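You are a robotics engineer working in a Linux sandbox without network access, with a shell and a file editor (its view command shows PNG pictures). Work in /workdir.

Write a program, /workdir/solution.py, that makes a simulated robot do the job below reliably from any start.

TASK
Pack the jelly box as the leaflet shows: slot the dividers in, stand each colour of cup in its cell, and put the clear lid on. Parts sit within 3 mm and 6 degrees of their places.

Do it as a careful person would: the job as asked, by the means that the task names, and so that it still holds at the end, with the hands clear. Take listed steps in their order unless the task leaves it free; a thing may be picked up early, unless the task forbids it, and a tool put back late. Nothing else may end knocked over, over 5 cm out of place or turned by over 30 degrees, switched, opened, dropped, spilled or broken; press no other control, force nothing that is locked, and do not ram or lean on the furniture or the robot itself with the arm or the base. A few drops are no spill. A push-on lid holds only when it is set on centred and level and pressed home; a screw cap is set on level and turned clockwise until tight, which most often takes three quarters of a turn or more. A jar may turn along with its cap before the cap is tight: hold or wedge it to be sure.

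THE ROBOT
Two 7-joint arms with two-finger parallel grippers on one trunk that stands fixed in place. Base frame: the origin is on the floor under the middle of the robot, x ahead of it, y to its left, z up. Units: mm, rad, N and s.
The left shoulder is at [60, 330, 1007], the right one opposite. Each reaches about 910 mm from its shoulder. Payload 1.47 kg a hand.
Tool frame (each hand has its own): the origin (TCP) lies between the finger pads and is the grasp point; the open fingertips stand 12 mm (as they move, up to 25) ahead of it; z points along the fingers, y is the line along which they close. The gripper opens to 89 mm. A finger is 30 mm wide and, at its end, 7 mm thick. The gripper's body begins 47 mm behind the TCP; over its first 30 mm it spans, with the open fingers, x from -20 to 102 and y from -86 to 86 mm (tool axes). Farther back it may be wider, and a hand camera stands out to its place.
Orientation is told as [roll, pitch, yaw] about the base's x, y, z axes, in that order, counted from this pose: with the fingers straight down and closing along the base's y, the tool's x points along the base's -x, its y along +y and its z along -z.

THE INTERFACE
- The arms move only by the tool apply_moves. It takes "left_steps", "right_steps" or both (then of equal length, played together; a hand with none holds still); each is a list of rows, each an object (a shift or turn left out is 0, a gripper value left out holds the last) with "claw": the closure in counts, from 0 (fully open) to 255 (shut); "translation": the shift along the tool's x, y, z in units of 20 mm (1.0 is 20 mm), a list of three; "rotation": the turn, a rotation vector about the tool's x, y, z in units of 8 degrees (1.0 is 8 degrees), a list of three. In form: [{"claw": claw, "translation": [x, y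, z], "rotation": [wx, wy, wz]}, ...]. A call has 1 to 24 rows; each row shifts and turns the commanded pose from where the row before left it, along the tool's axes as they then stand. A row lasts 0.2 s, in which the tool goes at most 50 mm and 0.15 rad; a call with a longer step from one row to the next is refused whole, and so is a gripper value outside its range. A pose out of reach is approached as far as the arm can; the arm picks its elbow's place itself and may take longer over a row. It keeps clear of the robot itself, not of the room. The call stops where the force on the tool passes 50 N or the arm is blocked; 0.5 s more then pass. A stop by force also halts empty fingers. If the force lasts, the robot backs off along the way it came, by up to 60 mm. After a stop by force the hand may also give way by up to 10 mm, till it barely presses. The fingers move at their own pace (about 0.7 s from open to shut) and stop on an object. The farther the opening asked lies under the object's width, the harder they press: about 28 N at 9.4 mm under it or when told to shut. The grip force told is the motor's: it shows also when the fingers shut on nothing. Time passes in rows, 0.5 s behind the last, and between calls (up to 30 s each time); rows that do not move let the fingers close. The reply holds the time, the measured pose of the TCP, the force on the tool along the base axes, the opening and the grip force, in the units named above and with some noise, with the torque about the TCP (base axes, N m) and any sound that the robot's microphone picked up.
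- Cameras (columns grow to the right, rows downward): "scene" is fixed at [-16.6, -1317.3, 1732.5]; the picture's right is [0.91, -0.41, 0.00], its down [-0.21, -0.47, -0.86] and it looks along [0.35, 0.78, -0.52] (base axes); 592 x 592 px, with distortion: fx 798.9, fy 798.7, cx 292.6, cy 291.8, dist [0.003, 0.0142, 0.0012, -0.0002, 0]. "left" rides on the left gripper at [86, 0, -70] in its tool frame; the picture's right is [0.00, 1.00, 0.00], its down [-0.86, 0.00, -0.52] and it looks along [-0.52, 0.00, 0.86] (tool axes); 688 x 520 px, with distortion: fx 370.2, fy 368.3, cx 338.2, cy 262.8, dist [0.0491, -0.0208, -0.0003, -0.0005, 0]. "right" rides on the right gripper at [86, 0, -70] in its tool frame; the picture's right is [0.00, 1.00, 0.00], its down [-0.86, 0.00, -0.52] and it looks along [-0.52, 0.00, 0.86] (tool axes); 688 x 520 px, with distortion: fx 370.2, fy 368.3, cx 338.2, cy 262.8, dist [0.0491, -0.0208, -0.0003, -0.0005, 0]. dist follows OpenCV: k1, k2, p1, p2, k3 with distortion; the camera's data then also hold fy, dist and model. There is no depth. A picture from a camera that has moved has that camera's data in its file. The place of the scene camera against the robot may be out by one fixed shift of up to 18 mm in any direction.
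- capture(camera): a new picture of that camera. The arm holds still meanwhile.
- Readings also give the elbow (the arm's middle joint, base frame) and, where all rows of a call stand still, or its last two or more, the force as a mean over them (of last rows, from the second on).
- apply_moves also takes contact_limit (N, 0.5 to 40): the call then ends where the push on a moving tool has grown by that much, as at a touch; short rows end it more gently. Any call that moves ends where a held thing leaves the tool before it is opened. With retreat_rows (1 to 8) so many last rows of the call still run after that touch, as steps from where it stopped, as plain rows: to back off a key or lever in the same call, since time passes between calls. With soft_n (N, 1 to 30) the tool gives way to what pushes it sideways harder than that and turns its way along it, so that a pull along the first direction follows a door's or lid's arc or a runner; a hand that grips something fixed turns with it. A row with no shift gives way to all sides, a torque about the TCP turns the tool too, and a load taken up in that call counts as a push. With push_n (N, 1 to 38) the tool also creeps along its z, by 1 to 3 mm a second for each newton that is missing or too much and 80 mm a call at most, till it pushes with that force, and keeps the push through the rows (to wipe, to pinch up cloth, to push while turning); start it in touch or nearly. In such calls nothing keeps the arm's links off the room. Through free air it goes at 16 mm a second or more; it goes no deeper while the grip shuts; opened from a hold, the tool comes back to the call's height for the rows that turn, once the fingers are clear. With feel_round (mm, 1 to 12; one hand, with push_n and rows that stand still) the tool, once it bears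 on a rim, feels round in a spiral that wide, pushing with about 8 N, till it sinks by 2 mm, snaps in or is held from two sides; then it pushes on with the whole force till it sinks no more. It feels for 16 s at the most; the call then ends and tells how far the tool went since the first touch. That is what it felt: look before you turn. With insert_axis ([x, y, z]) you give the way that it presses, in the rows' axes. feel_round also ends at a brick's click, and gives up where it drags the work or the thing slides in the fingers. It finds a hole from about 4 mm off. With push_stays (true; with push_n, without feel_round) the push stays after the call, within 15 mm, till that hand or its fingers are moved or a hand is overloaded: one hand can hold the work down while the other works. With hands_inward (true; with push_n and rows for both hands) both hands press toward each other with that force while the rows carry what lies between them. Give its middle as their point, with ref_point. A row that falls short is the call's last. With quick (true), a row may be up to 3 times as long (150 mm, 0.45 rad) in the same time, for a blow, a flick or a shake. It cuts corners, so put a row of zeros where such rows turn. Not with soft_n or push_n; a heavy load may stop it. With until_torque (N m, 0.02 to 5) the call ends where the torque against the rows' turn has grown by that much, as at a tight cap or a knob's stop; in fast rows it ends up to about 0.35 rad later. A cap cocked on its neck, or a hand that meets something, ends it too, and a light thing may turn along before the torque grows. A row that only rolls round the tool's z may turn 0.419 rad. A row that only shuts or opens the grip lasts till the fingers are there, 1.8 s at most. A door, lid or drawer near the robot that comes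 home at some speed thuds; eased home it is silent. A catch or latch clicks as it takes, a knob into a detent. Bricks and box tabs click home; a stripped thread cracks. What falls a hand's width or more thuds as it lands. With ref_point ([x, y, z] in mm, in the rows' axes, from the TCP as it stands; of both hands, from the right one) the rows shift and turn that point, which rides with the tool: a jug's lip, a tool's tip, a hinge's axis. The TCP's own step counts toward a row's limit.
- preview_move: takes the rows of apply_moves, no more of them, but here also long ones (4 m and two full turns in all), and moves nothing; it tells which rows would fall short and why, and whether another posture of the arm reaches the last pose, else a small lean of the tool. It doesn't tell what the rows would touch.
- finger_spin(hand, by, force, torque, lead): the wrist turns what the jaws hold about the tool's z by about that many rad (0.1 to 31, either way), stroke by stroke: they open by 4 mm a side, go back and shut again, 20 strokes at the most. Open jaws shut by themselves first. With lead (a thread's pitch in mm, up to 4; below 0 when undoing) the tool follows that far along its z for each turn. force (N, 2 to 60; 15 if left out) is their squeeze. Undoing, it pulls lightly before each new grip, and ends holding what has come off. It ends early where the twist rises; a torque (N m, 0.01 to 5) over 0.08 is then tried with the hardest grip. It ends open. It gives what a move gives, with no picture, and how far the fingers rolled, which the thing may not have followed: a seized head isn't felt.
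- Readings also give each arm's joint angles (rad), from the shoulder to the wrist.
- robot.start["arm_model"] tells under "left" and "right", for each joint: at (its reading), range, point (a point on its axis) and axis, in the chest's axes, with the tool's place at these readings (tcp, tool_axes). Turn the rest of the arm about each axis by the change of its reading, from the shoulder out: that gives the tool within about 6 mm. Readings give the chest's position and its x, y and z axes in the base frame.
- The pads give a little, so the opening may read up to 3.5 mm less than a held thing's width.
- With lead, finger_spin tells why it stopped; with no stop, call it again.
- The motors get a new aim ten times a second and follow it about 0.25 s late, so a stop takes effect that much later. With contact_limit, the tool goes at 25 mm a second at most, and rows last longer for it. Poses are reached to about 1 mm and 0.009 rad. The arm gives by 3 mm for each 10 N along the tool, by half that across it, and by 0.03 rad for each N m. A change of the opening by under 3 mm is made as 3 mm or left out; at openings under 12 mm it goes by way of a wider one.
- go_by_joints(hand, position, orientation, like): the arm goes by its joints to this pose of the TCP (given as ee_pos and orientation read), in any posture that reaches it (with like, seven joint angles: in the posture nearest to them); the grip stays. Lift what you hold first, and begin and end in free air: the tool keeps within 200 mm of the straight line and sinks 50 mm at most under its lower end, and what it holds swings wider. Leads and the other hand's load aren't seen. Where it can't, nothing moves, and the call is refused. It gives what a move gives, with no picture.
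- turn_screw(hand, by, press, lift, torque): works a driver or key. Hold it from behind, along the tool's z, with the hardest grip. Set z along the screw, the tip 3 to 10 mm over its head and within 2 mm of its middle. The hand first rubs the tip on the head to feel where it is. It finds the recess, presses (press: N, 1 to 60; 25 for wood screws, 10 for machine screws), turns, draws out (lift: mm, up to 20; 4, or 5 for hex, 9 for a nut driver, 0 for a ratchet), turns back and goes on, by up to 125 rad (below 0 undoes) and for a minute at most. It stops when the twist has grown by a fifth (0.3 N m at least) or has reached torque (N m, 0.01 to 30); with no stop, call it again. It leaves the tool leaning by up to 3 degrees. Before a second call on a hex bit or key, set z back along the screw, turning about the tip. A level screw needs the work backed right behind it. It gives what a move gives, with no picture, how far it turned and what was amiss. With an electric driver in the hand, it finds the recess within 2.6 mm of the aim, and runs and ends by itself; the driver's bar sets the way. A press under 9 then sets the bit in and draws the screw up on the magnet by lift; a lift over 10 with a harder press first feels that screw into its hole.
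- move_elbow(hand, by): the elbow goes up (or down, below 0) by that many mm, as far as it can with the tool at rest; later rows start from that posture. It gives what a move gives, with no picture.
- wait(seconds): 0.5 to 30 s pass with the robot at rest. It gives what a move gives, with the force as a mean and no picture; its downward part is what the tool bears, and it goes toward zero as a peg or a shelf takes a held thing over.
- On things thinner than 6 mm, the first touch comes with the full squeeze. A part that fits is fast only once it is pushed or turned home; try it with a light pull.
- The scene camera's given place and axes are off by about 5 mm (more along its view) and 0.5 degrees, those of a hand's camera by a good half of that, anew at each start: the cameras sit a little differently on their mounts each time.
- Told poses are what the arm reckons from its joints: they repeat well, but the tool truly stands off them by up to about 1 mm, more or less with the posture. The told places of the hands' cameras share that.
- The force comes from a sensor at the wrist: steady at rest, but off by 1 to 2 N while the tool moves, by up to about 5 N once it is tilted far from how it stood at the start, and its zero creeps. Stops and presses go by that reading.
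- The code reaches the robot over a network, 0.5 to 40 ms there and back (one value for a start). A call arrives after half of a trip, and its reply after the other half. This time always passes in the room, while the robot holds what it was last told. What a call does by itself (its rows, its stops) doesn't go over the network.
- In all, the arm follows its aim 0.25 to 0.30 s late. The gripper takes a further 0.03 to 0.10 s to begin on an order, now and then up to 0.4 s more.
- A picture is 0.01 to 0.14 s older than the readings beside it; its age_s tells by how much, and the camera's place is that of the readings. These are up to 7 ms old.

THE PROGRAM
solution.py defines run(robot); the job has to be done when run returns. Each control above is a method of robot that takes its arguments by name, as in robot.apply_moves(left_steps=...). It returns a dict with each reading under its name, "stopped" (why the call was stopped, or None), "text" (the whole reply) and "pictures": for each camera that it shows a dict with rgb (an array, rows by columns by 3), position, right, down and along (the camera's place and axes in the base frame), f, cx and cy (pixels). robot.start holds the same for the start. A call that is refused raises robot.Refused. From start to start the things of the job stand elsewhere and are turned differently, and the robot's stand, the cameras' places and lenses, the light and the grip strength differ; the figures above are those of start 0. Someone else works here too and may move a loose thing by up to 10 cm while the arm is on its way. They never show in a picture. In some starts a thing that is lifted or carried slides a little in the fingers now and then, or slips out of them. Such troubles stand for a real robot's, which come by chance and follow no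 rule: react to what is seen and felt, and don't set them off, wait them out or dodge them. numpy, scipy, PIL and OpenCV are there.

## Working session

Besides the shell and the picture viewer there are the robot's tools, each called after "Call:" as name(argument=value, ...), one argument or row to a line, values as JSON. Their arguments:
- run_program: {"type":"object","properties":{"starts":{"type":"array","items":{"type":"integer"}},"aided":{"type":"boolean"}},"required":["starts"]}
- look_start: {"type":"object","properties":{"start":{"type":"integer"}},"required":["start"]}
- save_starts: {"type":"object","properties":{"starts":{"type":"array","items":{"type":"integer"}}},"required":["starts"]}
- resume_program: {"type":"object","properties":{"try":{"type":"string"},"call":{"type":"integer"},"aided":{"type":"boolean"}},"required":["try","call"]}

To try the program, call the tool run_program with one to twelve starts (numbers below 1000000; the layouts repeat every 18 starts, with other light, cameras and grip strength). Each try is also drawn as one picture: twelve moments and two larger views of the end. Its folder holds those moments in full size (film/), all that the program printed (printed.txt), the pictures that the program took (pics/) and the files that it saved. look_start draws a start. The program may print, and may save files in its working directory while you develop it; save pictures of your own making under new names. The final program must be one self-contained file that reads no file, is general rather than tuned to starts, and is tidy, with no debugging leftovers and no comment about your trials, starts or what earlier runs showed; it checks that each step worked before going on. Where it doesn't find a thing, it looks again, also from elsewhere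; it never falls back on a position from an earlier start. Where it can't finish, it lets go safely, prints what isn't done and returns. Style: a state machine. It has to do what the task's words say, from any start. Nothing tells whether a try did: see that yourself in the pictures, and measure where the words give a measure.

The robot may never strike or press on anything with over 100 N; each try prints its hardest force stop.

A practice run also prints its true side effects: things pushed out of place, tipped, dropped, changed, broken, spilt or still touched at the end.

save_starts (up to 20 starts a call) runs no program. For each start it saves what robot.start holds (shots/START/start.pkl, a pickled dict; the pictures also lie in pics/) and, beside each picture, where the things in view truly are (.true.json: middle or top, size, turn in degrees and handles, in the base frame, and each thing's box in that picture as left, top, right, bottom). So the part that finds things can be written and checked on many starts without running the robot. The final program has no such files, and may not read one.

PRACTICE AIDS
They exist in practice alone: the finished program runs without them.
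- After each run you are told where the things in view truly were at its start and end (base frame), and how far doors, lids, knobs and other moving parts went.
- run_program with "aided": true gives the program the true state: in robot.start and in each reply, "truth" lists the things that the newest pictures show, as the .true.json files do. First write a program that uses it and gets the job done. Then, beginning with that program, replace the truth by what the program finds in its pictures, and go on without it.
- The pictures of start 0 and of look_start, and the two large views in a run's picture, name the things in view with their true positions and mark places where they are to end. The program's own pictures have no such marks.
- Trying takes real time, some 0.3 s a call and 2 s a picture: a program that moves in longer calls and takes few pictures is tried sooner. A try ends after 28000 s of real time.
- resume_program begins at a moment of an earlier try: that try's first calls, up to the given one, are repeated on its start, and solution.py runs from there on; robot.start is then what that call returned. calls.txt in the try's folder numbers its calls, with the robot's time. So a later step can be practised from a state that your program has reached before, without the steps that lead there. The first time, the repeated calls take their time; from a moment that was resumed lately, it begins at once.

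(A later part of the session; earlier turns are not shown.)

Call:
run_program(
  starts=[19,22],
  aided=true,
)

```text
start 19: the program ran to its end; ended at 879 s after 683 calls; force stops 0; side effects: none; picture: runs/014_start19/film.png
truly, at the start (base frame, mm): blue gift box base middle [509.0, 1.0, 784.0], turned -167.0 degrees; long divider middle [443.0, -233.0, 789.0], turned -90.0 degrees; short divider middle [479.0, -173.0, 789.0], turned -90.0 degrees; short divider middle [479.0, -293.0, 789.0], turned -90.0 degrees; short divider middle [515.0, -233.0, 789.0], turned -90.0 degrees; red jelly cup middle [406.0, 172.0, 792.0], turned 65.0 degrees; orange jelly cup middle [506.0, 127.0, 792.0], turned -104.0 degrees; green jelly cup middle [544.0, 187.0, 792.0], turned 96.0 degrees; purple jelly cup middle [416.0, 269.0, 792.0], turned -138.0 degrees; red jelly cup middle [660.0, 197.0, 792.0], turned -62.0 degrees; orange jelly cup middle [635.0, 275.0, 792.0], turned 79.0 degrees; green jelly cup middle [477.0, 228.0, 792.0], turned -96.0 degrees; purple jelly cup middle [451.0, 394.0, 792.0], turned -82.0 degrees; clear lid middle [622.0, -233.0, 808.0], turned -90.0 degrees; divider holder middle [479.0, -233.0, 777.0], turned -90.0 degrees; brown work board middle [549.0, 22.0, 764.0], turned -90.0 degrees
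truly, at the end (base frame, mm): blue gift box base middle [510.0, 0.0, 784.0], turned -167.0 degrees; long divider middle [510.0, 0.0, 788.0], turned -167.0 degrees; short divider middle [461.0, -12.0, 788.0], turned 104.0 degrees; short divider middle [510.0, 0.0, 788.0], turned -77.0 degrees; short divider middle [560.0, 12.0, 788.0], turned -77.0 degrees; red jelly cup middle [406.0, 172.0, 792.0], turned 65.0 degrees; orange jelly cup middle [506.0, 127.0, 792.0], turned -104.0 degrees; green jelly cup middle [544.0, 187.0, 792.0], turned 96.0 degrees; purple jelly cup middle [416.0, 269.0, 792.0], turned -138.0 degrees; red jelly cup middle [660.0, 197.0, 792.0], turned -62.0 degrees; orange jelly cup middle [635.0, 275.0, 792.0], turned 79.0 degrees; green jelly cup middle [477.0, 228.0, 792.0], turned -96.0 degrees; purple jelly cup middle [451.0, 394.0, 792.0], turned -82.0 degrees; clear lid middle [622.0, -233.0, 808.0], turned -90.0 degrees
truly, parts that move: upper blank right front tab turns from 90 (shut) to 0 (open) degrees: -0 at the start, -0 to -0 on the way, -0 at the end
setback: the long divider has slipped out of the fingers
setback: the short divider has slipped out of the fingers
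setback: the short divider has slipped out of the fingers
The box is packed and the lid is on.

start 22: the program ran to its end; ended at 664 s after 500 calls; force stops 0; side effects: none; picture: runs/014_start22/film.png
truly, at the start (base frame, mm): blue gift box base middle [676.0, 61.0, 784.0], turned -168.0 degrees; long divider middle [543.0, -184.0, 789.0], turned -89.0 degrees; short divider middle [578.0, -123.0, 789.0], turned -89.0 degrees; short divider middle [580.0, -243.0, 789.0], turned -89.0 degrees; short divider middle [615.0, -182.0, 789.0], turned -89.0 degrees; red jelly cup middle [631.0, 483.0, 777.0], turned 1.0 degrees; orange jelly cup middle [635.0, 314.0, 792.0], turned 158.0 degrees; green jelly cup middle [558.0, 489.0, 777.0], turned -84.0 degrees; purple jelly cup middle [508.0, 391.0, 792.0], turned -94.0 degrees; red jelly cup middle [515.0, 101.0, 792.0], turned 35.0 degrees; orange jelly cup middle [767.0, 401.0, 792.0], turned -17.0 degrees; green jelly cup middle [502.0, 175.0, 792.0], turned 81.0 degrees; purple jelly cup middle [725.0, 272.0, 792.0], turned 107.0 degrees; clear lid middle [722.0, -181.0, 808.0], turned -89.0 degrees; divider holder middle [579.0, -183.0, 777.0], turned -89.0 degrees
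truly, at the end (base frame, mm): blue gift box base middle [676.0, 61.0, 784.0], turned -168.0 degrees; long divider middle [558.0, -183.0, 787.0], turned -89.0 degrees; short divider middle [578.0, -123.0, 789.0], turned -89.0 degrees; short divider middle [580.0, -243.0, 789.0], turned -89.0 degrees; short divider middle [615.0, -182.0, 789.0], turned -89.0 degrees; red jelly cup middle [631.0, 483.0, 777.0], turned 1.0 degrees; orange jelly cup middle [635.0, 314.0, 792.0], turned 158.0 degrees; green jelly cup middle [558.0, 489.0, 777.0], turned -84.0 degrees; purple jelly cup middle [508.0, 391.0, 792.0], turned -94.0 degrees; red jelly cup middle [515.0, 101.0, 792.0], turned 35.0 degrees; orange jelly cup middle [767.0, 401.0, 792.0], turned -17.0 degrees; green jelly cup middle [502.0, 175.0, 792.0], turned 81.0 degrees; purple jelly cup middle [725.0, 272.0, 792.0], turned 107.0 degrees; clear lid middle [722.0, -181.0, 808.0], turned -89.0 degrees
setback: the long divider has slipped out of the fingers
setback: no way to get hold of: long divider
setback: no way to get hold of: long divider
setback: no way to get hold of: long divider
setback: no way to get hold of: long divider
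Not done: long divider, short divider, short divider, short divider, purple cup, green cup, orange cup, red cup, red cup, orange cup, green cup, purple cup, lid
```

```bash
cd /workdir && cat dev/p1_core.py dev/p7_arm.py dev/p8_plan.py
```

```text
import cv2
import numpy as np
from scipy import ndimage
from scipy.spatial.transform import Rotation

UP = np.array([0.0, 0.0, 1.0])
TOOL_DOWN = np.diag([-1.0, 1.0, -1.0])
CORNERS = np.array(np.meshgrid([-1, 1], [-1, 1], [-1, 1])).reshape(3, -1).T


class Setback(Exception):
    """A step went wrong in a way that calls for a fresh look at the table."""


# ---------------------------------------------------------------- rigid poses

def turn(vector):
    """Rotation matrix of a rotation vector."""
    return Rotation.from_rotvec(np.array(vector, float)).as_matrix()


def turn_vector(matrix):
    return Rotation.from_matrix(matrix).as_rotvec()


def frame(position=(0, 0, 0), axes=None):
    """4 x 4 pose from a position and a matrix of axes."""
    pose = np.eye(4)
    pose[:3, 3] = position
    if axes is not None:
        pose[:3, :3] = axes
    return pose


def flat(x, y, z, yaw=0.0):
    """Pose of a thing that stands level."""
    return frame((x, y, z), turn(UP * yaw))


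def inverse(pose):
    return frame(-pose[:3, :3].T @ pose[:3, 3], pose[:3, :3].T)


def carry(pose, points):
    """Points of a pose's own frame, in the outer frame."""
    return np.asarray(points, float) @ pose[:3, :3].T + pose[:3, 3]


def shifted(pose, by):
    return frame(pose[:3, 3] + by, pose[:3, :3])


def raised(poses, height):
    """Tool poses moved up along their finger pads: the way by which the fingers come and go."""
    across, poses = poses[..., :3, 1], poses.copy()
    way = UP - across * across[..., 2:]
    poses[..., :3, 3] += height * way / np.linalg.norm(way, axis=-1, keepdims=True)
    return poses


def twist(six):
    """Pose from a shift and a rotation vector."""
    return frame(six[:3], turn(six[3:6]))


def yaw_of(pose):
    return np.arctan2(pose[1, 0], pose[0, 0])


def wrap(angle, period=2 * np.pi):
    return (angle + period / 2) % period - period / 2


def gap_between(a, b):
    """Distance (mm) and angle (rad) between two poses."""
    return np.linalg.norm(a[:3, 3] - b[:3, 3]), np.linalg.norm(turn_vector(a[:3, :3].T @ b[:3, :3]))


def pointing(yaw, lean=0.0):
    """Tool axes: fingers down, turned by yaw, leaning so that the camera's side rises (lean > 0)."""
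    return turn(UP * yaw) @ turn([0, lean, 0]) @ TOOL_DOWN


# ---------------------------------------------------------------- the arm's joints

class Linkage:
    """Forward and inverse kinematics of one arm, for many postures at once."""

    def __init__(self, model, chest):
        self.zero = np.array(model["at"])
        self.low, self.high = np.array(model["range"]).T
        self.points = carry(chest, model["point"])
        self.axes = np.array(model["axis"]) @ chest[:3, :3].T
        self.axes /= np.linalg.norm(self.axes, axis=1, keepdims=True)
        self.tool = chest @ frame(model["tcp"], Rotation.from_matrix(np.array(model["tool_axes"]).T).as_matrix())
        self.cross = np.array([np.cross(np.eye(3), axis) for axis in self.axes])
        self.shoulder = self.points[0]

    def forward(self, joints):
        """Tool poses, and each joint's point and axis."""
        joints = np.atleast_2d(joints)
        count = len(joints)
        axes, origin = np.tile(np.eye(3), (count, 1, 1)), np.zeros((count, 3))
        points, lines = np.zeros((count, 7, 3)), np.zeros((count, 7, 3))
        for j in range(7):
            points[:, j] = axes @ self.points[j] + origin
            lines[:, j] = axes @ self.axes[j]
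            angle = (joints[:, j] - self.zero[j])[:, None, None]
            k = self.cross[j]
            axes = axes @ (np.eye(3) + np.sin(angle) * k + (1 - np.cos(angle)) * (k @ k))
            origin = points[:, j] - axes @ self.points[j]
        poses = np.tile(np.eye(4), (count, 1, 1))
        poses[:, :3, :3] = axes @ self.tool[:3, :3]
        poses[:, :3, 3] = axes @ self.tool[:3, 3] + origin
        return poses, points, lines

    def solve(self, poses, seeds=None, margin=0.15):
        """Elbow-up postures for tool poses, and whether each reaches its pose."""
        poses = np.array(poses).reshape(-1, 4, 4)
        joints = self._seeds(poses) if seeds is None else np.array(np.broadcast_to(seeds, (len(poses), 7)))
        low, high = self.low + margin, self.high - margin
        low[3] = 0.55
        for step in range(30):
            error, jacobian = self._error(joints, poses)
            pull = np.zeros_like(joints)
            if seeds is None and step < 20:
                pull[:, 2] = -0.3 * joints[:, 2]
            for _ in range(2):
                rest = error - np.einsum("nij,nj->ni", jacobian, pull)
                normal = jacobian @ jacobian.transpose(0, 2, 1) + 25.0 * np.eye(6)
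                change = pull + np.einsum("nij,ni->nj", jacobian, np.linalg.solve(normal, rest[..., None])[..., 0])
                pinned = ((joints <= low) & (change < 0)) | ((joints >= high) & (change > 0))
                if not pinned.any():
                    break
                jacobian = jacobian * ~pinned[:, None, :]
            change /= np.maximum(1.0, np.abs(change).max(1, keepdims=True) / 0.4)
            joints = np.clip(joints + change, low, high)
        return joints, np.linalg.norm(self._error(joints, poses)[0], axis=1) < 1.0

    def _error(self, joints, poses):
        now, points, lines = self.forward(joints)
        spin = turn_vector(poses[:, :3, :3] @ now[:, :3, :3].transpose(0, 2, 1))
        error = np.hstack([poses[:, :3, 3] - now[:, :3, 3], 200.0 * spin])
        jacobian = np.concatenate([np.cross(lines, now[:, None, :3, 3] - points), 200.0 * lines], axis=2)
        return error, jacobian.transpose(0, 2, 1)

    def _seeds(self, poses):
        wrist = poses[:, :3, 3] - 247.0 * poses[:, :3, 2] - self.shoulder
        joints = np.tile([0.0, 0.2, 0.0, 1.7, 0.0, 1.25, 0.0], (len(poses), 1))
        joints[:, 0] = self.axes[0, 2] * np.arctan2(wrist[:, 1], wrist[:, 0])
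        now, _, lines = self.forward(joints)
        have, want = now[:, :3, 1], poses[:, :3, 1]
        joints[:, 6] = np.arctan2(np.sum(np.cross(have, want) * lines[:, 6], 1), np.sum(have * want, 1))
        return joints


# ---------------------------------------------------------------- driving an arm

class Arm:
    def __init__(self, robot, side):
        start = robot.start
        self.robot, self.side = robot, side
        self.linkage = Linkage(start["arm_model"][side], frame(start["chest position"], np.array(start["chest axes"]).T))
        self.outward = np.sign(self.linkage.shoulder[1])
        self.parking = frame((300, 520 * self.outward, 1080), pointing(np.radians(75) * self.outward))
        self.grip, self.load, self.load_pose = None, None, None
        self.parked, self.asked = False, 0.0
        self._read(start)
        self.camera = Camera(inverse(self.pose) @ Picture.told_pose(start["pictures"][side]))

    def _read(self, reply):
        def own(name):
            return np.array(reply[f"{self.side}_{name}"], float)

        self.pose = frame(own("ee_pos"), Rotation.from_euler("xyz", own("orientation")).as_matrix() @ TOOL_DOWN)
        self.joints, self.wrench = own("joint angles"), np.r_[own("ft_force"), 1000 * own("wrist_torque")]
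        self.opening, self.squeeze = float(own("opening")), float(own("finger_force"))
        self.stopped = reply.get("stopped")
        self.reply = reply; trace('read', self)  # DEV
        if self.load is not None and not self.holds():
            raise Setback(f"the {self.load.name} has slipped out of the fingers")

    def _rows(self, rows, **limits):
        self._read(self.robot.apply_moves(**{self.side + "_steps": rows}, **limits))

    def glide(self, goal, pace=20.0, **limits):
        """Goes straight to a pose, pace mm a row. Tells whether it got through without a stop."""
        way, spin = goal[:3, 3] - self.pose[:3, 3], turn_vector(self.pose[:3, :3].T @ goal[:3, :3])
        count = int(max(np.linalg.norm(way) / pace, np.linalg.norm(spin) / 0.08)) + 1
        rows = [{"translation": (way @ self.pose[:3, :3] @ turn(spin * k / count) / count / 20).tolist(),
                 "rotation": (np.degrees(spin) / count / 8).tolist()} for k in range(count)]
        for first in range(0, count, 24):
            self._rows(rows[first:first + 24], **limits)
            if self.stopped:
                return False
        return True

    def weigh(self):
        """The force (N) and the torque (N mm) on the tool at rest."""
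        self._rows([{}] * 3)
        return self.wrench

    def lower(self, goal, force, free):
        """Goes down toward a pose. Gives what the tool bears more than in free air where it is held up, or else None.

        A long thing that catches at its far end swings in the fingers under little force, so the torque counts too."""
        def burden():
            return max(self.wrench[2] - free[2], np.hypot(*(self.wrench - free)[3:5]) / 130) / force

        while not self.glide(goal, 2.0 if force < 8 else 3.0, contact_limit=force) or burden() > 0.6:
            for _ in range(4):
                self.rise(-0.7)
                self.weigh()
                if burden() > 0.6:
                    return self.wrench - free
            if self.pose[2, 3] < goal[2, 3] + 1:
                break
        return None

    def rise(self, height, pace=15.0):
        return self.glide(shifted(self.pose, UP * height), pace)

    def swing(self, joints):
        """Goes to a posture by the joints."""
        pose = self.linkage.forward(joints)[0][0]
        self.parked = False
        self._read(self.robot.go_by_joints(
            hand=self.side, position=pose[:3, 3].tolist(), like=joints.tolist(),
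            orientation=Rotation.from_matrix(pose[:3, :3] @ TOOL_DOWN).as_euler("xyz").tolist()))
        if self.stopped:
            raise Setback(f"the {self.side} arm was stopped: {self.stopped}")

    def set_opening(self, width):
        self.asked = width
        self._rows([{"claw": int(np.clip(round((88.9 - width) / 0.35), 0, 255))}])

    def look(self):
        self._rows([{}])
        data = self.robot.capture(camera=self.side)
        trace('look', self, data)  # DEV
        return Picture(data["pictures"][self.side], self.camera, self.pose, self.opening)

    def holds(self):
        """Whether something of the grip's width keeps the fingers from shutting as far as they were asked to."""
        return max(self.asked + 1.3, self.grip.width - 6) < self.opening < self.grip.width + 4 and self.asked < self.grip.width

    def carried(self):
        """The held thing, at the place where it is now."""
        self.load.pose = self.pose @ self.load_pose
        return self.load


# ---------------------------------------------------------------- room to move

HAND_BODY = [block((-30, 30), (-50, 50), (-100, -55)), block((-39, 39), (-50, 50), (-180, -100)),
             block((-60, -38), (-30, 30), (-128, -85)), block((70, 107), (-22, 22), (-108, -58)),
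             block((35, 75), (-22, 22), (-135, -95)), block((-45, 45), (-45, 45), (-250, -180))]
AMPLE = 15.0


def hand_skin(opening):
    """Points on the hand, and the room that each must keep."""
    fingers = finger_blocks(opening)
    parts = [(block_skin(fingers[0::3], 7.6), 1.5), (block_skin(fingers[1::3], 11.5), 1.5),
             (block_skin(fingers[2::3], 20), 5.0), (block_skin(HAND_BODY, 25), 9.0)]
    return np.vstack([points for points, _ in parts]), np.concatenate([np.full(len(points), room) for points, room in parts])


class Clutter:
    """Distances from whatever the depth maps show, other than the things of the job."""

    STEP = 4.0

    def __init__(self, points, level, known):
        """known: which points lie over ground where all things are known by their shapes."""
        points[known & (points[:, 2] < level + 110), 2] = level
        points = points[points[:, 2] > level - 40]
        self.corner = np.r_[WORK_AREA[0], level - 12]
        shape = np.r_[(WORK_AREA[1] + [100, 0] - WORK_AREA[0]) / self.STEP, 110].astype(int)
        cells = np.round((points[:, :2] - self.corner[:2]) / self.STEP).astype(int)
        inside = np.all((cells >= 0) & (cells < shape[:2]), axis=1)
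        heights = np.full(shape[:2], -np.inf)
        np.maximum.at(heights, tuple(cells[inside].T), points[inside, 2])
        away, nearest = ndimage.distance_transform_edt(np.isinf(heights), return_indices=True)
        self.heights = ndimage.median_filter(np.where(away * self.STEP < 80, heights[tuple(nearest)], level), 3)
        tops = np.where(self.heights > level + 11, self.heights - 4, -np.inf)
        free = self.corner[2] + self.STEP * np.arange(shape[2]) > tops[..., None]
        self.field = self.STEP * (ndimage.distance_transform_edt(free) - ndimage.distance_transform_edt(~free) + ~free)
        self.field = self.field.astype(np.float32)

    def distance(self, points):
        return ndimage.map_coordinates(self.field, ((points - self.corner) / self.STEP).T, order=1, mode="nearest")


class Room:
    """What is known of the table. Till it has been seen, all below `floor` counts as taken.

    The depth maps make the clutter look fatter than it is; where a thing is hemmed in, `leeway` mm are taken off."""

    def __init__(self, arms, floor):
        self.floor, self.clutter, self.leeway = floor, None, 0
        self.board, self.holder, self.box, self.things = None, None, None, []
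        self.arms = arms

    def solids(self):
        return [thing for thing in (self.board, self.holder, self.box, *self.things) if thing is not None]

    def map_clutter(self, points):
        known = self.box.holds(points) if self.board is None else self.board.inset(points) > -5
        for thing in (self.box, *self.things):
            near = thing.near(points, 14)
            known[near] |= thing.distance(points[near]) < 14
        self.clutter = Clutter(points, self.box.pose[2, 3], known)

    def covers(self, *ignored):
        return [cover for thing in self.solids() if thing is not self.board and thing not in ignored for cover in thing.covers()]

    def distance(self, points, ignored=()):
        """From each point to the nearest obstacle; exact up to 80 mm."""
        spots = points.reshape(-1, 3)
        nearest = spots[:, 2] - self.floor
        if self.clutter is not None:
            nearest = np.minimum(nearest, self.clutter.distance(spots) + self.leeway)
        low = np.flatnonzero(spots[:, 2] < self.floor + 180)
        for thing in self.solids():
            if thing not in ignored:
                near = low[thing.near(spots[low], 80)]
                nearest[near] = np.minimum(nearest[near], thing.distance(spots[near]))
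        return nearest.reshape(points.shape[:-1])

    def hand_room(self, arm, poses, opening, ignored=(), load=None):
        """For each tool pose, the room to spare round the hand and round the points of its load."""
        points, keep = hand_skin(opening)
        if load is not None:
            points, keep = np.vstack([points, load]), np.r_[keep, np.full(len(load), 3.0)]
        points = np.einsum("nij,kj->nki", poses[:, :3, :3], points) + poses[:, None, :3, 3]
        spare = (self.distance(points, ignored) - keep).min(1)
        for each in self.arms:
            spare = np.minimum(spare, post_distance(points - each.linkage.shoulder, 130, -1000, 120).min(1))
            if each is not arm:
                spare = np.minimum(spare, post_distance(points - each.parking[:3, 3], 140, -50, 500).min(1))
                if each.load is not None and each.load not in ignored:
                    hand = placed(each.pose, HAND_BODY + finger_blocks(each.opening))
                    spare = np.minimum(spare, (block_distance(hand, points) - keep).min(1))
        return np.minimum(spare, AMPLE)

    def arm_room(self, arm, joints):
        """The same for the forearm in each posture."""
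        links = arm.linkage.forward(joints)[1][:, 3:]
        points = np.concatenate([links[:, :-1] + share * np.diff(links, axis=1) for share in (0.25, 0.5, 0.75, 1)], 1)
        return np.minimum(self.distance(points, (self.board,)).min(1) - 65, AMPLE)


# ---------------------------------------------------------------- choosing grips, viewpoints and routes

HOVER = 65.0


def rate(room, arm, poses, opening, hover=0.0, ignored=()):
    """The cost of working at each tool pose (inf where the arm can't), and the postures `hover` mm above them."""
    poses = np.array(poses).reshape(-1, 4, 4)
    cost, joints = np.full(len(poses), np.inf), np.zeros((len(poses), 7))
    fit = np.flatnonzero((poses[:, 2, 2] < -0.3) & (np.linalg.norm(poses[:, :3, 3] - arm.linkage.shoulder, axis=1) < 950))
    spare = room.hand_room(arm, poses[fit], opening, ignored) if len(fit) else np.zeros(0)
    fit, spare = fit[spare > 0], spare[spare > 0]
    if len(fit):
        low, reached = arm.linkage.solve(poses[fit])
        joints[fit], reached_above = arm.linkage.solve(raised(poses[fit], hover), low)
        spare = np.minimum(spare, room.arm_room(arm, low))
        strain = 25 * ramp(np.minimum(low[:, 3], joints[fit, 3]), 1.0, 0.55) + 10 * np.abs(low[:, 2])
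        travel = np.abs(joints[fit] - arm.joints).max(1)
        cost[fit] = np.where(reached & reached_above & (spare > 0), strain + travel + 25 / (spare.clip(0) + 1), np.inf)
    return cost, joints


def route(room, arm, goal):
    """Postures that lead to the posture `goal` clear of the room, as low as may be."""
    load = None if arm.load is None else carry(arm.load_pose, arm.load.skin())
    ends = np.array([arm.joints, goal])
    end_poses = arm.linkage.forward(ends)[0]

    def spare(joints):
        poses = arm.linkage.forward(joints)[0]
        return np.minimum(room.hand_room(arm, poses, arm.opening, (arm.load,), load), room.arm_room(arm, joints)).min()

    needed = min(spare(ends) - 1, 10)
    for lift in (None, 0, 30, 70, 120, 200, 280):
        stops = ends
        if lift is not None:
            above = end_poses.copy()
            inward = arm.linkage.shoulder[:2] - above[:, :2, 3]
            above[:, 2, 3] = above[:, 2, 3].max() + lift
            above[:, :2, 3] += inward * np.clip(1 - 450 / np.linalg.norm(inward, axis=1, keepdims=True), 0, 1) * lift / 280
            middle, reached = arm.linkage.solve(above, ends)
            if not reached.all():
                continue
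            stops = np.array([ends[0], *middle, ends[1]])
        legs = [(a, b) for a, b in zip(stops, stops[1:]) if np.abs(b - a).max() > 0.003]
        if all(spare(np.linspace(a, b, int(np.abs(b - a).max() / 0.06) + 3)) >= needed for a, b in legs):
            stride = np.array([0.7, 0.7, 0.7, 0.7, 1.2, 1.2, 2.0])
            return [stop for a, b in legs for stop in np.linspace(a, b, int((np.abs(b - a) / stride).max()) + 2)[1:]]
    raise Setback(f"no clear way for the {arm.side} arm")


def travel(room, arm, goal):
    for joints in route(room, arm, goal):
        arm.swing(joints)


def viewpoint(room, arm, target, spot=(24, 0, 120), yaw=None, period=2 * np.pi, ignored=()):
    """A posture in which the target is in plain view at `spot` of the tool's frame, if possible with this yaw."""
    radial = target - arm.linkage.shoulder
    sideways = np.array([radial[1], -radial[0], 0]) / np.hypot(radial[0], radial[1])
    yaws = np.radians(np.arange(0, 360, 15)) + (yaw or 0.0)
    best = (np.inf, None)
    for back, tilt in ((0, 0), (0, 12), (50, 0), (0, 24), (50, 24), (0, 36), (0, -15), (50, 36), (120, 24), (120, 45)):
        extra = abs(tilt) * 0.7 + back * 0.3
        if extra > best[0]:
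            continue
        poses = np.array([frame(target, turn(sideways * np.radians(tilt)) @ pointing(each)) @ frame(-(spot + UP * back))
                          for each in yaws])
        cost, joints = rate(room, arm, poses, arm.opening)
        eyes = (poses @ arm.camera.mount)[:, :3, 3]
        sight = target + (eyes - target)[:, None] * np.linspace(0.25, 1, 16)[:, None]
        cost[room.distance(sight, ignored).min(1) < 12] = np.inf
        cost += extra + (0 if yaw is None else np.degrees(np.abs(wrap(yaws - yaw, period))))
        if cost.min() < best[0]:
            best = (cost.min(), joints[cost.argmin()])
    return best[1]


class Move:
    """One carry: the arm takes the thing with the best of some grips and brings it to one of the goals."""

    def __init__(self, cost, arm, thing, grip, grips, goals):
        self.cost, self.arm, self.thing, self.grip, self.grips, self.goals = cost, arm, thing, grip, grips, goals


def tool_poses(thing, pose, grip_pose):
    """The ways to hold a thing at a pose with a grip: one for each spin in which the thing looks the same."""
    return np.array([pose @ flat(0, 0, 0, spin) @ grip_pose for spin in thing.spins(pose)])


def best_pose(room, arm, thing, goals, grip_pose, opening, ignored=()):
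    """Cost, goal, tool pose and the posture above it for the easiest of the goals, which are (cost, pose)."""
    options = [(goal, pose) for goal in goals for pose in tool_poses(thing, goal[1], grip_pose)]
    cost, joints = rate(room, arm, [pose for _, pose in options], opening, HOVER, ignored)
    cost += [goal[0] + 20 * abs(pose[2, 1]) for goal, pose in options]
    return (cost.min(), *options[cost.argmin()], joints[cost.argmin()])


def plan_move(room, arms, thing, grips, goals):
    """The easiest way to carry a thing to one of the goals, or None."""
    best = None
    for grip in sorted(grips, key=lambda grip: grip.cost) if goals else ():
        for arm in arms:
            cost = grip.cost + 6 * arm.parked
            for poses, opening, ignored in (([(0, thing.pose)], grip.wide, ()), (goals, grip.loose, (thing,))):
                if cost < (best.cost if best else np.inf):
                    cost += best_pose(room, arm, thing, poses, grip.pose, opening, ignored)[0]
            if cost < (best.cost if best else np.inf):
                best = Move(cost, arm, thing, grip, grips, goals)
    return best


def free_spots(room, arms, thing, footprint):
    """Places on the board that have room for a footprint (points round the place), well spread: (cost, x, y)."""
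    board = room.board
    points = carry(board.pose, grid(board.half[0], 10.0, [board.height + 10]))
    points = points[board.inset(points[:, None] + footprint).min(1) > 0]
    obstacles = [solid for solid in (*room.solids(), room.clutter) if solid is not board and solid is not thing]
    spare = np.min([[solid.distance(points + step) for solid in obstacles] for step in footprint], axis=(0, 1))
    packer = min(arms, key=lambda arm: np.linalg.norm(arm.linkage.shoulder - room.box.pose[:3, 3]))
    reach = np.linalg.norm(points[:, :2] - packer.linkage.shoulder[:2], axis=1)
    cost = np.where(spare > 10, 0.3 * (45 - spare).clip(0) + 0.3 * (reach - 620).clip(0)
                    + 0.02 * np.linalg.norm(points - thing.middle(), axis=1), np.inf)
    spots = []
    while np.isfinite(cost).any() and len(spots) < 14:
        point = points[cost.argmin()]
        spots.append((cost.min(), point[0], point[1]))
        cost[np.linalg.norm(points - point, axis=1) < 50] = np.inf
    return spots


def resting_places(room, arms, thing, stage):
    """Goals on the board: upright at first; a cup that can't be stood up at once is laid down handily."""
    level, goals = room.board.top(), []
    if isinstance(thing, Cup):
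        for cost, x, y in free_spots(room, arms, thing, ROUND[::6] * (24, 36)[stage]):
            poses = [Cup.lying(x, y, level, heading) for heading in np.radians(np.arange(0, 360, 30))]
            goals += [(cost, pose) for pose in (poses if stage else [flat(x, y, level)])]
    elif stage == 0:
        for yaw in yaw_of(room.board.pose) + np.array([0, np.pi / 2]):
            footprint = carry(flat(0, 0, 0, yaw), grid(1, 1 / 3) * thing.blocks[0][1])
            goals += [(cost, flat(x, y, level, yaw)) for cost, x, y in free_spots(room, arms, thing, footprint)]
    return goals


def meeting_places(room, giver):
    """Goals in the air between the arms, where a divider slants with its top edge toward the other hand."""
    slant = frame(axes=turn([giver.outward * np.pi / 4, 0, 0]))
    return [(0, flat(x, 0, room.floor + 125, np.radians(yaw) * giver.outward) @ slant) for x in (460, 520) for yaw in (0, -25)]
```

```bash
cd /workdir && cat dev/p5_things.py && grep -v "^state\|^look" runs/014_start22/log.txt | cut -c1-220 | tail -50
```

```text
# ---------------------------------------------------------------- the things of the job

FLOOR = 4.0
PITCH = 50.5
COLOURS = ("purple", "green", "orange", "red")
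LEAFLET_ROWS = (COLOURS, COLOURS[::-1])
ROUND = np.array([[np.cos(a), np.sin(a), 0] for a in np.radians(np.arange(0, 360, 7.5))])


def block_distance(blocks, points):
    nearest = np.full(points.shape[:-1], np.inf)
    for middle, half in blocks:
        outside = np.abs(carry(inverse(middle), points)) - half
        nearest = np.minimum(nearest, np.linalg.norm(np.maximum(outside, 0), axis=-1) + np.minimum(outside.max(-1), 0))
    return nearest


def post_distance(points, radius, low, high):
    """Distance from a round post on the z axis."""
    outside = np.stack([np.hypot(points[..., 0], points[..., 1]) - radius,
                        np.maximum(low - points[..., 2], points[..., 2] - high)], -1)
    return np.linalg.norm(np.maximum(outside, 0), axis=-1) + np.minimum(outside.max(-1), 0)


def block_skin(blocks, spacing):
    """Points on the faces of blocks."""
    points = []
    for middle, half in blocks:
        steps = [np.linspace(-1, 1, int(np.ceil(2 * size / spacing)) + 1) for size in half]
        grid = np.stack(np.meshgrid(*steps), -1).reshape(-1, 3)
        points.append(carry(middle, grid[np.abs(grid).max(1) == 1] * half))
    return np.vstack(points)


def straight(start, end, outward, count):
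    """Outline points along a line."""
    start, end = np.array(start, float), np.array(end, float)
    way = (end - start) / np.linalg.norm(end - start)
    return np.linspace(start, end, count), np.tile(way, (count, 1)), np.tile(np.array(outward, float), (count, 1))


def joined(parts):
    return [np.vstack(part) for part in zip(*parts)]


class Grip:
    """A way to hold a thing: `point` (own frame) lies `depth` behind the fingertips and `aside` along the tool's x.

    The thing is `width` wide there. The fingers come `wide` open, are asked for `tight` and let go to `loose`."""

    def __init__(self, cost, point, yaw, lean, depth, aside, width, wide, tight, loose):
        self.cost, self.width, self.wide, self.tight, self.loose = cost, width, wide, tight, loose
        self.pose = frame(point, pointing(yaw, np.radians(lean))) @ frame((-aside, 0, depth - tip_reach(width)))


class Pinch(Grip):
    """The fingertips take a divider that lies flat by its long edges. They first go on down till they touch the ground."""

    clearance = 2.0

    def __init__(self, cost, along, yaw, lean):
        super().__init__(cost, (along, 0, 1.5), yaw, lean, depth_for(3 - self.clearance, lean), 0, 30, 37, 25, 39)
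        self.pose = frame(UP * 15, turn([-np.pi / 2, 0, 0])) @ self.pose


def depth_for(drop, lean, aside=0.0):
    """The depth of a leaning grip whose lowest corner lies `drop` under the point held."""
    return (drop - (15 - abs(aside)) * abs(np.sin(np.radians(lean)))) / np.cos(np.radians(lean))


class Thing:
    """A thing on the table. Its pose is that of the middle of its foot, with x along its length.

    legs: it is lowered in legs, each down to a height over its seat (mm) and with a limit to the force (N).
    aside: how far beside its goal it is held to be looked at.
    shortfall: held up by more than this over its seat, it has caught on something.
    dodge: how far it is then shifted toward the spot on which it has caught."""

    name, blocks, span, height = "", (), 130.0, 0.0
    aside, dodge, shortfall = 0.0, -1.0, 9.0
    legs = ((37, 3), (32, 3), (28, 3), (20, 3), (5, 8), (-9, 5))

    def __init__(self, pose):
        self.pose = pose

    def distance(self, points):
        return block_distance(placed(self.pose, self.blocks), points)

    def near(self, points, within):
        """A quick test that no point within that distance fails."""
        return np.abs(points[..., :2] - self.pose[:2, 3]).max(-1) < self.span + within

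    def covers(self):
        """The blocks by which it hides other things."""
        return placed(self.pose, self.blocks)

    def spins(self, pose):
        """The turns about its own z in which it is the same."""
        return 0.0, np.pi

    def other_grips(self):
        """Those that serve only to move it about outside the box."""
        return []

    def skin(self):
        return block_skin(self.blocks, 12.0)

    def middle(self):
        return carry(self.pose, UP * self.height / 2)

    def tilt(self):
        return np.arccos(np.clip(self.pose[2, 2], -1, 1))


class Board(Thing):
    name, span, height, half = "board", 405.0, 9.0, np.array([375.0, 145.0])
    blocks = [block((-375, 375), (-145, 145), (0, 9))]

    def outlines(self, eye):
        return [(lambda colours: -blueness(colours), block_outline(self.blocks, eye, 12.0))]

    def top(self):
        return self.pose[2, 3] + self.height

    def inset(self, points):
        """How far inside the board's edge points lie."""
        return (self.half - np.abs(carry(inverse(self.pose), points)[..., :2])).min(-1)


class Holder(Thing):
    """The block in whose grooves the dividers stand."""

    name, height = "holder", 17.0
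    blocks = [block((-114, 114), (-52, 52), (0, 15.5))]

    def holds(self, points):
        return np.all(np.abs(carry(inverse(self.pose), points)[..., :2]) < (112, 50), axis=-1)


class Box(Thing):
    """rings: those of the cups in it, which show through the lid better than the walls do."""

    name, height, rings = "box", 28.0, ()
    walls = ([block((-104.6, 104.6), (side * 49.9, side * 53.5), (3.5, 28)) for side in (-1, 1)]
             + [block((side * 101.2, side * 104.6), (-53.5, 53.5), (3.5, 28)) for side in (-1, 1)])
    blocks = walls + [block((-111, 111), (-60, 60), (0, FLOOR))] + [
        block((side * 94, side * 102), (-6, 6), (0, 30)) for side in (-1, 1)]

    def outlines(self, eye):
        points, tangents, outward = block_outline(self.walls, eye)
        off_ribs = np.abs(points[:, 1]) > 12
        walls = [(blueness, (points[off_ribs], tangents[off_ribs], outward[off_ribs]))]
        return walls + [outline for ring in self.rings for outline in ring.outlines(eye)]

    def holds(self, points):
        return np.all(np.abs(carry(inverse(self.pose), points)[..., :2]) < (104, 53), axis=-1)

    def refit(self, pictures, hiding):
        return fit_outline(pictures, self, self.pose, (4, 4, 0, 0, 0, 2), (10, 6, 4, 3), hiding)

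    @staticmethod
    def places():
        """What goes where, in the leaflet's order: (name, pose in the box)."""
        places = [("long divider", flat(0, 0, FLOOR))]
        places += [("short divider", flat(k * PITCH, 0, FLOOR, np.pi / 2)) for k in (0, -1, 1)]
        for side, row in zip((1, -1), LEAFLET_ROWS):
            places += [(colour + " cup", flat((k - 1.5) * PITCH, side * PITCH / 2, FLOOR)) for k, colour in enumerate(row)]
        return places + [("lid", flat(0, 0, FLOOR))]


class Divider(Thing):
    height, aside, shortfall = 30.0, 15.0, 6.0
    legs = tuple((height, 3) for height in (37, 32, 28, 24, 20, 16)) + ((5, 8), (-9, 5))
    LENGTHS = {"long divider": 201.0, "short divider": 99.0}
    OVERTURN = frame(UP * 30, np.diag([1.0, -1.0, -1.0]))

    def __init__(self, pose, name):
        super().__init__(pose)
        self.name, self.end, self.long = name, self.LENGTHS[name] / 2, name == "long divider"
        self.blocks = [block((-self.end, self.end), (-1.5, 1.5), (0, 30))]

    def fallen(self):
        return self.tilt() > 0.55

    def grips(self):
        """By the top edge, with the end on the camera's side in view."""
        return [Grip(abs(lean) + cost, (self.end - inset, 0, 30), np.pi, lean, depth_for(14, lean), 0, 3, 22, 0, 13)
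                for lean in range(-40, 41, 10) for inset, cost in ((74, 0), (25, 25))]

    def pinches(self):
        """They leave room for the other hand's grip."""
        spots = ((25, 0), (0, 8), (85, 10)) if self.long else ((30, 0),)
        return [Pinch(cost + 2 * abs(lean), side * along, yaw, lean)
                for along, cost in spots for side in (-1, 1) for yaw in (0, np.pi) for lean in (0, 8, -8, 16, -16)]

    def find_top(self, pictures):
        """The notches tell which edge of a fallen divider is its top."""
        xs, zs = ((-PITCH, 0, PITCH), (19, 23, 27)) if self.long else ((0,), (3, 7, 11))
        spots = [[[(x + shift + beside, 0, z) for x in xs for z in zs] for shift in range(-3, 4)] for beside in (-6, 0, 6)]

        def notched(pose):
            colours = [picture.colours(picture.project(carry(pose, spots))) for picture in pictures]
            left, middle, right = np.log(np.concatenate(colours, 2) + 12)
            return np.linalg.norm([middle - left, middle - right], axis=-1).min(0).mean(1).max()

        say('notches', notched(self.pose), notched(self.pose @ self.OVERTURN))  # DEV
        self.pose = max(self.pose, self.pose @ self.OVERTURN, key=notched)

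    def refit_fallen(self, pictures, hiding):
        """What is nearly flat lies flat."""
        pose, _ = best_shift(pictures, self, self.pose, grid(6, 2.0, (-4, 0, 4)), 3.0, hiding)
        fit = fit_outline(pictures, self, pose, (3, 3, 3, 8, 2, 2), (8, 6, 4, 3), hiding)
        normal = fit.pose[:3, 1] * np.sign(fit.pose[2, 1])
        say('off flat', np.degrees(np.arccos(normal[2])))  # DEV
        if normal[2] > np.cos(0.06):
            fit.pose = frame(carry(fit.pose, UP * 15), turn(np.cross(normal, UP)) @ fit.pose[:3, :3]) @ frame(-UP * 15)
        return fit

    def refit(self, pictures, hiding):
        """If it doesn't fit where it was, it may have caught on something and stand higher or tipped."""
        if self.fallen():
            return self.refit_fallen(pictures, hiding)
        fits = [fit_outline(pictures, self, self.pose, (4, 3, 3, 0, 2, 2), (10, 6, 4, 3), hiding)]
        if np.any(fits[0].hits < 0.6 * fits[0].seen):
            tipped = [self.pose @ frame(axes=turn([0, tip, 0])) for tip in np.linspace(-16, 16, 17) / self.end]
            found = [best_shift(pictures, self, pose, grid(0, 1, np.arange(0, 33, 1.5)), 2.5, hiding) for pose in tipped]
            fits.append(fit_outline(pictures, self, max(found, key=lambda pair: pair[1])[0], (4, 3, 2, 0, 1, 2), (6, 4, 3), hiding))
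        return max(fits, key=lambda fit: fit.share)

    def refit_held(self, picture):
        """Seen edge-on it is a strip. Where the strip stops, and where its top ends, tell its slide and its tip."""
        eye = carry(inverse(self.pose), picture.eye[:3, 3])
        side = np.sign(eye[0])
        along = np.arange(self.end - 25, self.end + 35, 0.1)
        spots = np.stack(np.meshgrid(side * along, np.arange(-4.5, 4.6, 0.25), [30]), -1).reshape(-1, len(along), 3)
        lanes = np.log(picture.colours(picture.project(carry(self.pose, spots))) + 12)
        left, middle, right = lanes[:-20], ndimage.uniform_filter1d(lanes, 3, axis=0)[10:-10], lanes[20:]
        strips = np.linalg.norm(middle - np.array([left, right, (left + right) / 2]), axis=3).min(0)
        lane = np.average(np.arange(len(strips)), weights=strips[:, 100:280].mean(1) ** 4).round().astype(int)
        strip, middle = strips[max(lane - 2, 0):lane + 3].max(0), middle[lane]
        before = np.roll(ndimage.minimum_filter1d(strip, 11), 9)
        after = np.roll(ndimage.uniform_filter1d(strip, 11), -9)
        edge = np.linalg.norm(np.roll(middle, 2, 0) - np.roll(middle, -2, 0), axis=1)
        mottle = np.linalg.norm(np.roll(middle, 5, 0) - np.roll(middle, 18, 0), axis=1)
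        stop = (before - after) / (before + after + 0.15) * (1 + np.minimum(edge / (before + 0.1), 1)) - np.minimum(mottle, 0.6)
        slides, tips = np.reshape(np.meshgrid(np.arange(-12, 12, 0.1), np.radians(np.arange(-12, 12.1, 0.5))), (2, -1))
        pivot = carry(inverse(self.pose), picture.tool[:3, 3])

        def corner(height):
            x, z = side * self.end - pivot[0], height - pivot[2]
            x, z = (pivot[0] + slides + x * np.cos(tips) + z * np.sin(tips), pivot[2] + z * np.cos(tips) - x * np.sin(tips))
            return side * (eye[0] + (x - eye[0]) * (eye[2] - 30) / (eye[2] - z))

        top, foot = corner(30), corner(0)
        found = np.interp(np.maximum(top, foot), along, stop)
        crease = np.interp(top, along, np.tanh(edge / 0.1)) * (top < foot - 1)
        best = np.argmax(found + 0.25 * crease - 0.3 * (slides / 12) ** 2 - 1.2 * np.abs(tips))
        pose = self.pose @ frame(pivot + [slides[best], 0, 0], turn([0, tips[best], 0])) @ frame(-pivot)
        self.found = found[best],  # DEV
        return Fit(pose, [30], [30 * (found[best] > 0.5)])

    def outlines(self, eye):
        """The bright top edge, with those ends that show against what lies behind; of a fallen one, all that is pale."""
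        if self.fallen():
            return [(pallor, block_outline(self.blocks, eye, 3.0))]
        end, parts = self.end, []
        for side in (-1, 1):
            parts.append(straight((3 - end, side * 1.5, 30), (end - 3, side * 1.5, 30), (0, side, 0), int(end / 2)))
            if side * eye[0] < end:
                parts.append(straight((side * end, -0.6, 30), (side * end, 0.6, 30), (side, 0, 0), 6))
        return [(whiteness, joined(parts))]


class Ring:
    """The white ring on a cup's label. A grip squeezes it a little out of round."""

    inner, outer = 16.7, 18.1

    def __init__(self, middle, squeezed=False):
        self.middle, self.round = middle, ROUND * ([1.01, 0.98, 1] if squeezed else 1)

    def at(self, share):
        """Points round it, from its inner edge (0) to its outer one (1)."""
        return self.middle + self.round * (self.inner + share * (self.outer - self.inner))

    def outlines(self, eye):
        along = np.cross(UP, ROUND)
        return [(whiteness, joined([(self.at(0), along, -ROUND), (self.at(1), along, ROUND)]))]


class Cup(Thing):
    height, foot, rim, label = 46.0, 13.7, 18.5, 20.3
    span, taper = 50.0, (rim - foot) / height
    blocks = [block((-16, 16), (-16, 16), (0, 46))]
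    legs = ((20, 3), (5, 3), (-9, 2.5))

    def __init__(self, pose, colour):
        super().__init__(pose)
        self.colour, self.name = colour, colour + " cup"

    def distance(self, points):
        local = carry(inverse(self.pose), points)
        return post_distance(local, self.foot + self.taper * np.clip(local[..., 2], 0, self.height), 0, self.height)

    def spins(self, pose):
        return np.radians(np.arange(0, 360, 15) if pose[2, 2] ** 2 > 0.9 else (0, 15, -15, 180, 195, 165))

    def skin(self):
        return np.vstack([ROUND[::4] * (self.foot + self.taper * z) + UP * z for z in (0, 23, 46)])

    def grips(self):
        """By the rim from above."""
        grips = []
        for lean in range(-36, 37, 12):
            aside = -np.clip(lean * 0.4, -7, 7)
            grips.append(Grip(abs(lean), UP * 44.5, 0, lean, depth_for(10.5, lean, aside), aside, 37, 47, 32, 44))
        return grips

    def other_grips(self):
        """From the side or by the foot, for cups that have fallen over."""
        grips = []
        for lean, z, width, cost in ((68, 40, 37, 40), (58, 40, 37, 42), (48, 40, 37, 52), (84, 36, 37, 60),
                                     (104, 20, 35, 70), (120, 14, 33, 80), (135, 14, 33, 90), (148, 12, 32, 110), (135, 8, 31, 115)):
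            for sign in (1, -1):
                for depth, aside, extra in ((10, 0, 0), (9, 7, 5), (9, -7, 5), (7, 0, 10)):
                    grips.append(Grip(cost + extra, UP * z, 0, sign * lean, depth, aside, width, width + 10, width - 5, width + 9))
        return grips

    def refit(self, pictures, hiding):
        if self.tilt() < 0.3:
            pose, _ = best_shift(pictures, self, self.pose, grid(12, 2.0, (-8, -4, 0, 4, 8)), 3.0, hiding)
            pose, _ = best_shift(pictures, self, pose, grid(2.5, 0.8, (-2, 0, 2)), 1.5, hiding)
            return fit_outline(pictures, self, pose, (2, 2, 2, 0, 0, 0), (3, 2), hiding)
        pose, _ = best_shift(pictures, self, self.pose, grid(12, 2.0), 4.0, hiding)
        fit = fit_outline(pictures, self, pose, (4, 4, 4, 12, 4, 0), (12, 8, 5, 3), hiding)
        axis = fit.pose[:3, 2]
        fit.pose[:3, :3] = turn(UP * np.arctan2(axis[1], axis[0])) @ turn([0, np.arccos(axis[2]), 0])
        return fit

    def refit_held(self, picture):
        """Between the pads it can slide in their plane and swing. The label's white ring tells by how much."""
        top = self.pose @ frame(UP * self.height)
        sight = carry(inverse(top), picture.eye[:3, 3]) * [1, 0, 1]
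        sight /= np.linalg.norm(sight)
        if sight[2] < 0.3:
            return Fit(self.pose, [0], [0])
        across, along = np.reshape(np.meshgrid(np.arange(-14, 14.1, 0.5), np.arange(-12, 13, 2)), (2, -1, 1))
        slides, ring, found = across * np.cross([0, 1, 0], sight) + along * sight, Ring(np.zeros(3), True), []
        for swing in np.radians(np.arange(-25, 25.1, 2.5)):
            axes = turn([0, swing, 0])
            inside, on, outside = [whiteness(picture.colours(picture.project(carry(top, ring.at(share) @ axes.T + slides[:, None]))))
                                   for share in (-0.5, 0.5, 1.5)]
            scores = np.tanh((on - np.maximum(inside, outside)) / 0.2).mean(1)
            found.append((scores.max(), top @ frame(slides[scores.argmax()], axes)))
        fit = fit_outline([picture], ring, max(found, key=lambda pair: pair[0])[1], (2, 1, 2, 0, 3, 0), (2, 2))
        # Its distance and its swing show only roughly, and as a rule it slides straight down.
        seen = inverse(top) @ fit.pose
        slide, swing = seen[:3, 3] - np.clip(seen[0, 3] / sight[0], -4, 4) * sight, turn_vector(seen[:3, :3])
        fit.pose = top @ frame(slide, turn(swing * (np.linalg.norm(swing) > 0.07))) @ frame(-UP * self.height)
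        return fit

    def body_cue(self, colours):
        return likeness(colours, self.colour)

    def label_cue(self, colours):
        return 0.5 * likeness(colours, self.colour) + np.log(colours.max(-1) + 12)

    def outlines(self, eye):
        """From above the label and its white ring. The glossy body shows well only from the side."""
        along, top = np.cross(UP, ROUND), UP * self.height
        distance = np.linalg.norm(eye - top)
        steepness, outlines = (eye[2] - self.height) / distance, []
        if steepness > 0.45:
            outlines.append((self.label_cue, (ROUND * self.label + top, along, ROUND)))
            if distance < 260:
                outlines += Ring(top).outlines(eye)
        if steepness < (0.7 if distance < 260 else 0.45):
            outlines.append((self.body_cue, self.silhouette(eye)))
        return outlines

    def fillings(self, pictures):
        """For each colour of cup, how much of it the pictures show on the cup's side or on its label."""
        outward = np.tile(ROUND[::2], (3, 1))
        heights = np.repeat([[8], [18], [28]], len(outward) // 3, axis=0)
        side = outward * (self.foot + self.taper * heights) + UP * heights
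        label = outward * heights / 2 + UP * self.height
        shares = []
        for points, normals in ((side, outward), (label, UP)):
            points, colours = carry(self.pose, points), [np.zeros((8, 3))]
            for picture in pictures:
                sight, pixels = picture.eye[:3, 3] - points, picture.project(points)
                facing = np.sum(sight @ self.pose[:3, :3] * normals, 1) > 0.45 * np.linalg.norm(sight, axis=1)
                colours.append(picture.colours(pixels[facing & picture.shows(pixels)]))
            shares.append([likeness(np.vstack(colours), colour).mean() for colour in COLOURS])
        return dict(zip(COLOURS, np.max(shares, axis=0)))

    def silhouette(self, eye):
        facing = self.foot + self.taper * eye[2]
        side_seen, parts = ROUND @ eye > facing, []
        for radius, z, out in ((self.foot, 0, -1), (self.rim, self.height, 1)):
            edge = ROUND[side_seen != (out * (eye[2] - z) > 0)]
            parts.append((edge * radius + UP * z, np.cross(UP, edge), edge + UP * out))
        if abs(facing) < 0.9 * np.hypot(eye[0], eye[1]):
            for sign in (-1, 1):
                out = turn(UP * (np.arctan2(eye[1], eye[0]) + sign * np.arccos(facing / np.hypot(eye[0], eye[1]))))[:, 0]
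                parts.append(straight(out * (self.foot + 0.4) + UP * 4, out * (self.rim - 0.4) + UP * 42, out, 16))
        points, tangents, outward = joined(parts)
        aside = np.cross(points - eye, tangents)
        return points, tangents, aside * (np.sign(np.sum(aside * outward, 1)) / np.linalg.norm(aside, axis=1))[:, None]

    @classmethod
    def lying(cls, x, y, level, heading):
        """The pose of a cup on its side, with its middle over (x, y) and its top toward the heading."""
        axes = turn(UP * heading) @ turn([0, np.pi / 2 - np.arctan(cls.taper), 0])
        return frame((x, y, level + (cls.foot + cls.rim) / 2), axes) @ frame(-UP * cls.height / 2)


class Lid(Thing):
    name, height, bow, dodge = "lid", 55.0, 20.0, 1.5
    blocks = [block((-108, 108), (-57, 57), (0, 55))]
    ribbons = ([block((-108.5, 108.5), (-5.6, 5.6), (55, 55.4)), block((-5.6, 5.6), (-57.3, 57.3), (55, 55.4))]
               + [block((side * 108.1, side * 108.5), (-5.6, 5.6), (3, 55)) for side in (-1, 1)]
               + [block((-5.6, 5.6), (side * 56.9, side * 57.3), (3, 55)) for side in (-1, 1)])
    knot = [block((-bow, bow), (-bow, bow), (55, 78))]

    def distance(self, points):
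        return np.minimum(super().distance(points), post_distance(carry(inverse(self.pose), points), self.bow, 55, 78))

    def covers(self):
        return placed(self.pose, self.ribbons + self.knot)

    def grips(self):
        """By the bow."""
        return [Grip(abs(lean) + 8 * (yaw % 90 > 0), UP * 66, np.radians(yaw), lean, depth_for(7, lean), 0, 40, 56, 29, 54)
                for lean in range(-30, 31, 10) for yaw in range(0, 180, 15)]

    def refit(self, pictures, hiding):
        return fit_outline(pictures, self, self.pose, (6, 6, 3, 3, 3, 4), (12, 8, 4, 3), hiding)

    def refit_held(self, picture):
        return fit_outline([picture], self, self.pose, (3, 3, 3, 4, 4, 5), (16, 10, 5, 3))

    def cue(self, colours):
        return np.log((colours[..., 0] + 12) / (colours[..., 1] + 12))

    def outlines(self, eye):
        points, tangents, outward = block_outline(self.ribbons, eye)
        free = ~behind(self.knot, eye, points + 3 * outward, True)
        return [(self.cue, (points[free], tangents[free], outward[free]))]
409 == recognise p87 cpu102
409 box [np.float64(0.75), np.float64(0.75)]
409 sho [0.61, 0.37, 0.98, 0.99]
409 sho [0.37, 0.37, 0.98, 0.88]
409 sho [0.37, 0.37, 0.88, 0.38]
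409 lon [0.06, 0.05]
409 in place l 0.06
409 dropped l False 0.38 0.28
409 dropped l True 0.62 0.92
409 [('gre', 0, 1.0), ('red', 0, 1.0), ('pur', 0, 0.99), ('pur', 0, 0.97), ('ora', 0, 0.84), ('ora', 0, 0.83)]
409 [('gre', 84, 0.94), ('gre', 0, 0.44)]
409 [('red', 84, 0.94), ('red', 84, 0.56), ('red', 84, 0.55), ('red', 84, 0.47), ('red', 84, 0.43), ('red', 0, 0.42)]
409 world lid[-1.5  0.8  0.3] sho[-0.5  0.6 -0. ] sho[ 0.2  0.4 -0.8] sho[-0.1  0.2 -0.3] lon[-0.5  0.1  1.7] gre[-2.   1.  -0.6] red[ 0.   0.  -0.6] pur[ 0.   0.  -0.6] pur[-2.  -2.  -0.6] ora[ 0.   0.  -0.6] ora[ 3.   
409 == choose p87 cpu137
409 SETBACK no way to get hold of: long divider
409 == recover p87 cpu140
409 == survey p87 cpu140
516 == recognise p111 cpu141
516 box [np.float64(0.8), np.float64(0.8)]
516 sho [0.63, 0.63, 0.92, 1.0]
516 sho [0.33, 0.37, 0.92, 0.87]
516 sho [0.33, 0.37, 0.87, 0.33]
516 lon [0.05, 0.05]
516 in place l 0.06
516 dropped l False 0.33 0.20
516 dropped l True 0.60 0.93
516 [('gre', 0, 1.0), ('red', 0, 1.0), ('pur', 0, 0.98), ('pur', 0, 0.96), ('ora', 0, 0.87), ('ora', 0, 0.86)]
516 [('gre', 84, 0.92), ('gre', 0, 0.45)]
516 [('red', 84, 0.94), ('red', 84, 0.51), ('red', 84, 0.5), ('red', 180, 0.43), ('red', 84, 0.42), ('red', 0, 0.37), ('red', 0, 0.37)]
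516 world lid[-1.3  1.1 -0.2] sho[ 0.4  0.3 -0.7] sho[-0.   0.5 -0.5] sho[ 0.3  0.2 -0.6] lon[-0.1 -0.2  0.8] gre[-2.   1.  -0.6] red[-3.   0.  -0.6] pur[-3.   0.  -0.6] pur[-2.   1.  -0.6] ora[ 3.   3.  -0.6] ora[ 0.   
516 == choose p111 cpu180
516 SETBACK no way to get hold of: long divider
516 == recover p111 cpu183
516 == survey p111 cpu183
630 == recognise p133 cpu184
630 box [np.float64(0.82), np.float64(0.82)]
630 sho [0.71, 0.4, 1.0, 1.0]
630 sho [0.4, 0.33, 1.0, 0.87]
630 sho [0.4, 0.33, 0.87, 0.41]
630 lon [0.09, 0.13]
630 in place l 0.07
630 dropped l False 0.41 0.28
630 dropped l True 0.53 0.94
630 [('gre', 0, 1.0), ('red', 0, 1.0), ('pur', 0, 0.98), ('pur', 0, 0.96), ('ora', 0, 0.89), ('ora', 0, 0.85)]
630 [('gre', 84, 0.91), ('gre', 0, 0.52), ('gre', 0, 0.38)]
630 [('red', 84, 0.94), ('red', 0, 0.51), ('red', 84, 0.47), ('red', 0, 0.4), ('red', 0, 0.34), ('red', 0, 0.32)]
630 world lid[-0.9  1.  -0.3] sho[-0.4  0.5 -0.8] sho[-0.2  0.7 -0.4] sho[ 0.1 -0.   0.2] lon[-0.5  0.1  1.1] gre[-2.   1.  -0.6] red[-3.   0.  -0.6] pur[-2.   1.  -0.6] pur[ 0.   0.  -0.6] ora[ 3.   0.  -0.6] ora[ 0.   
630 == choose p133 cpu214
630 SETBACK no way to get hold of: long divider
630 == give_up p133 cpu218
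```

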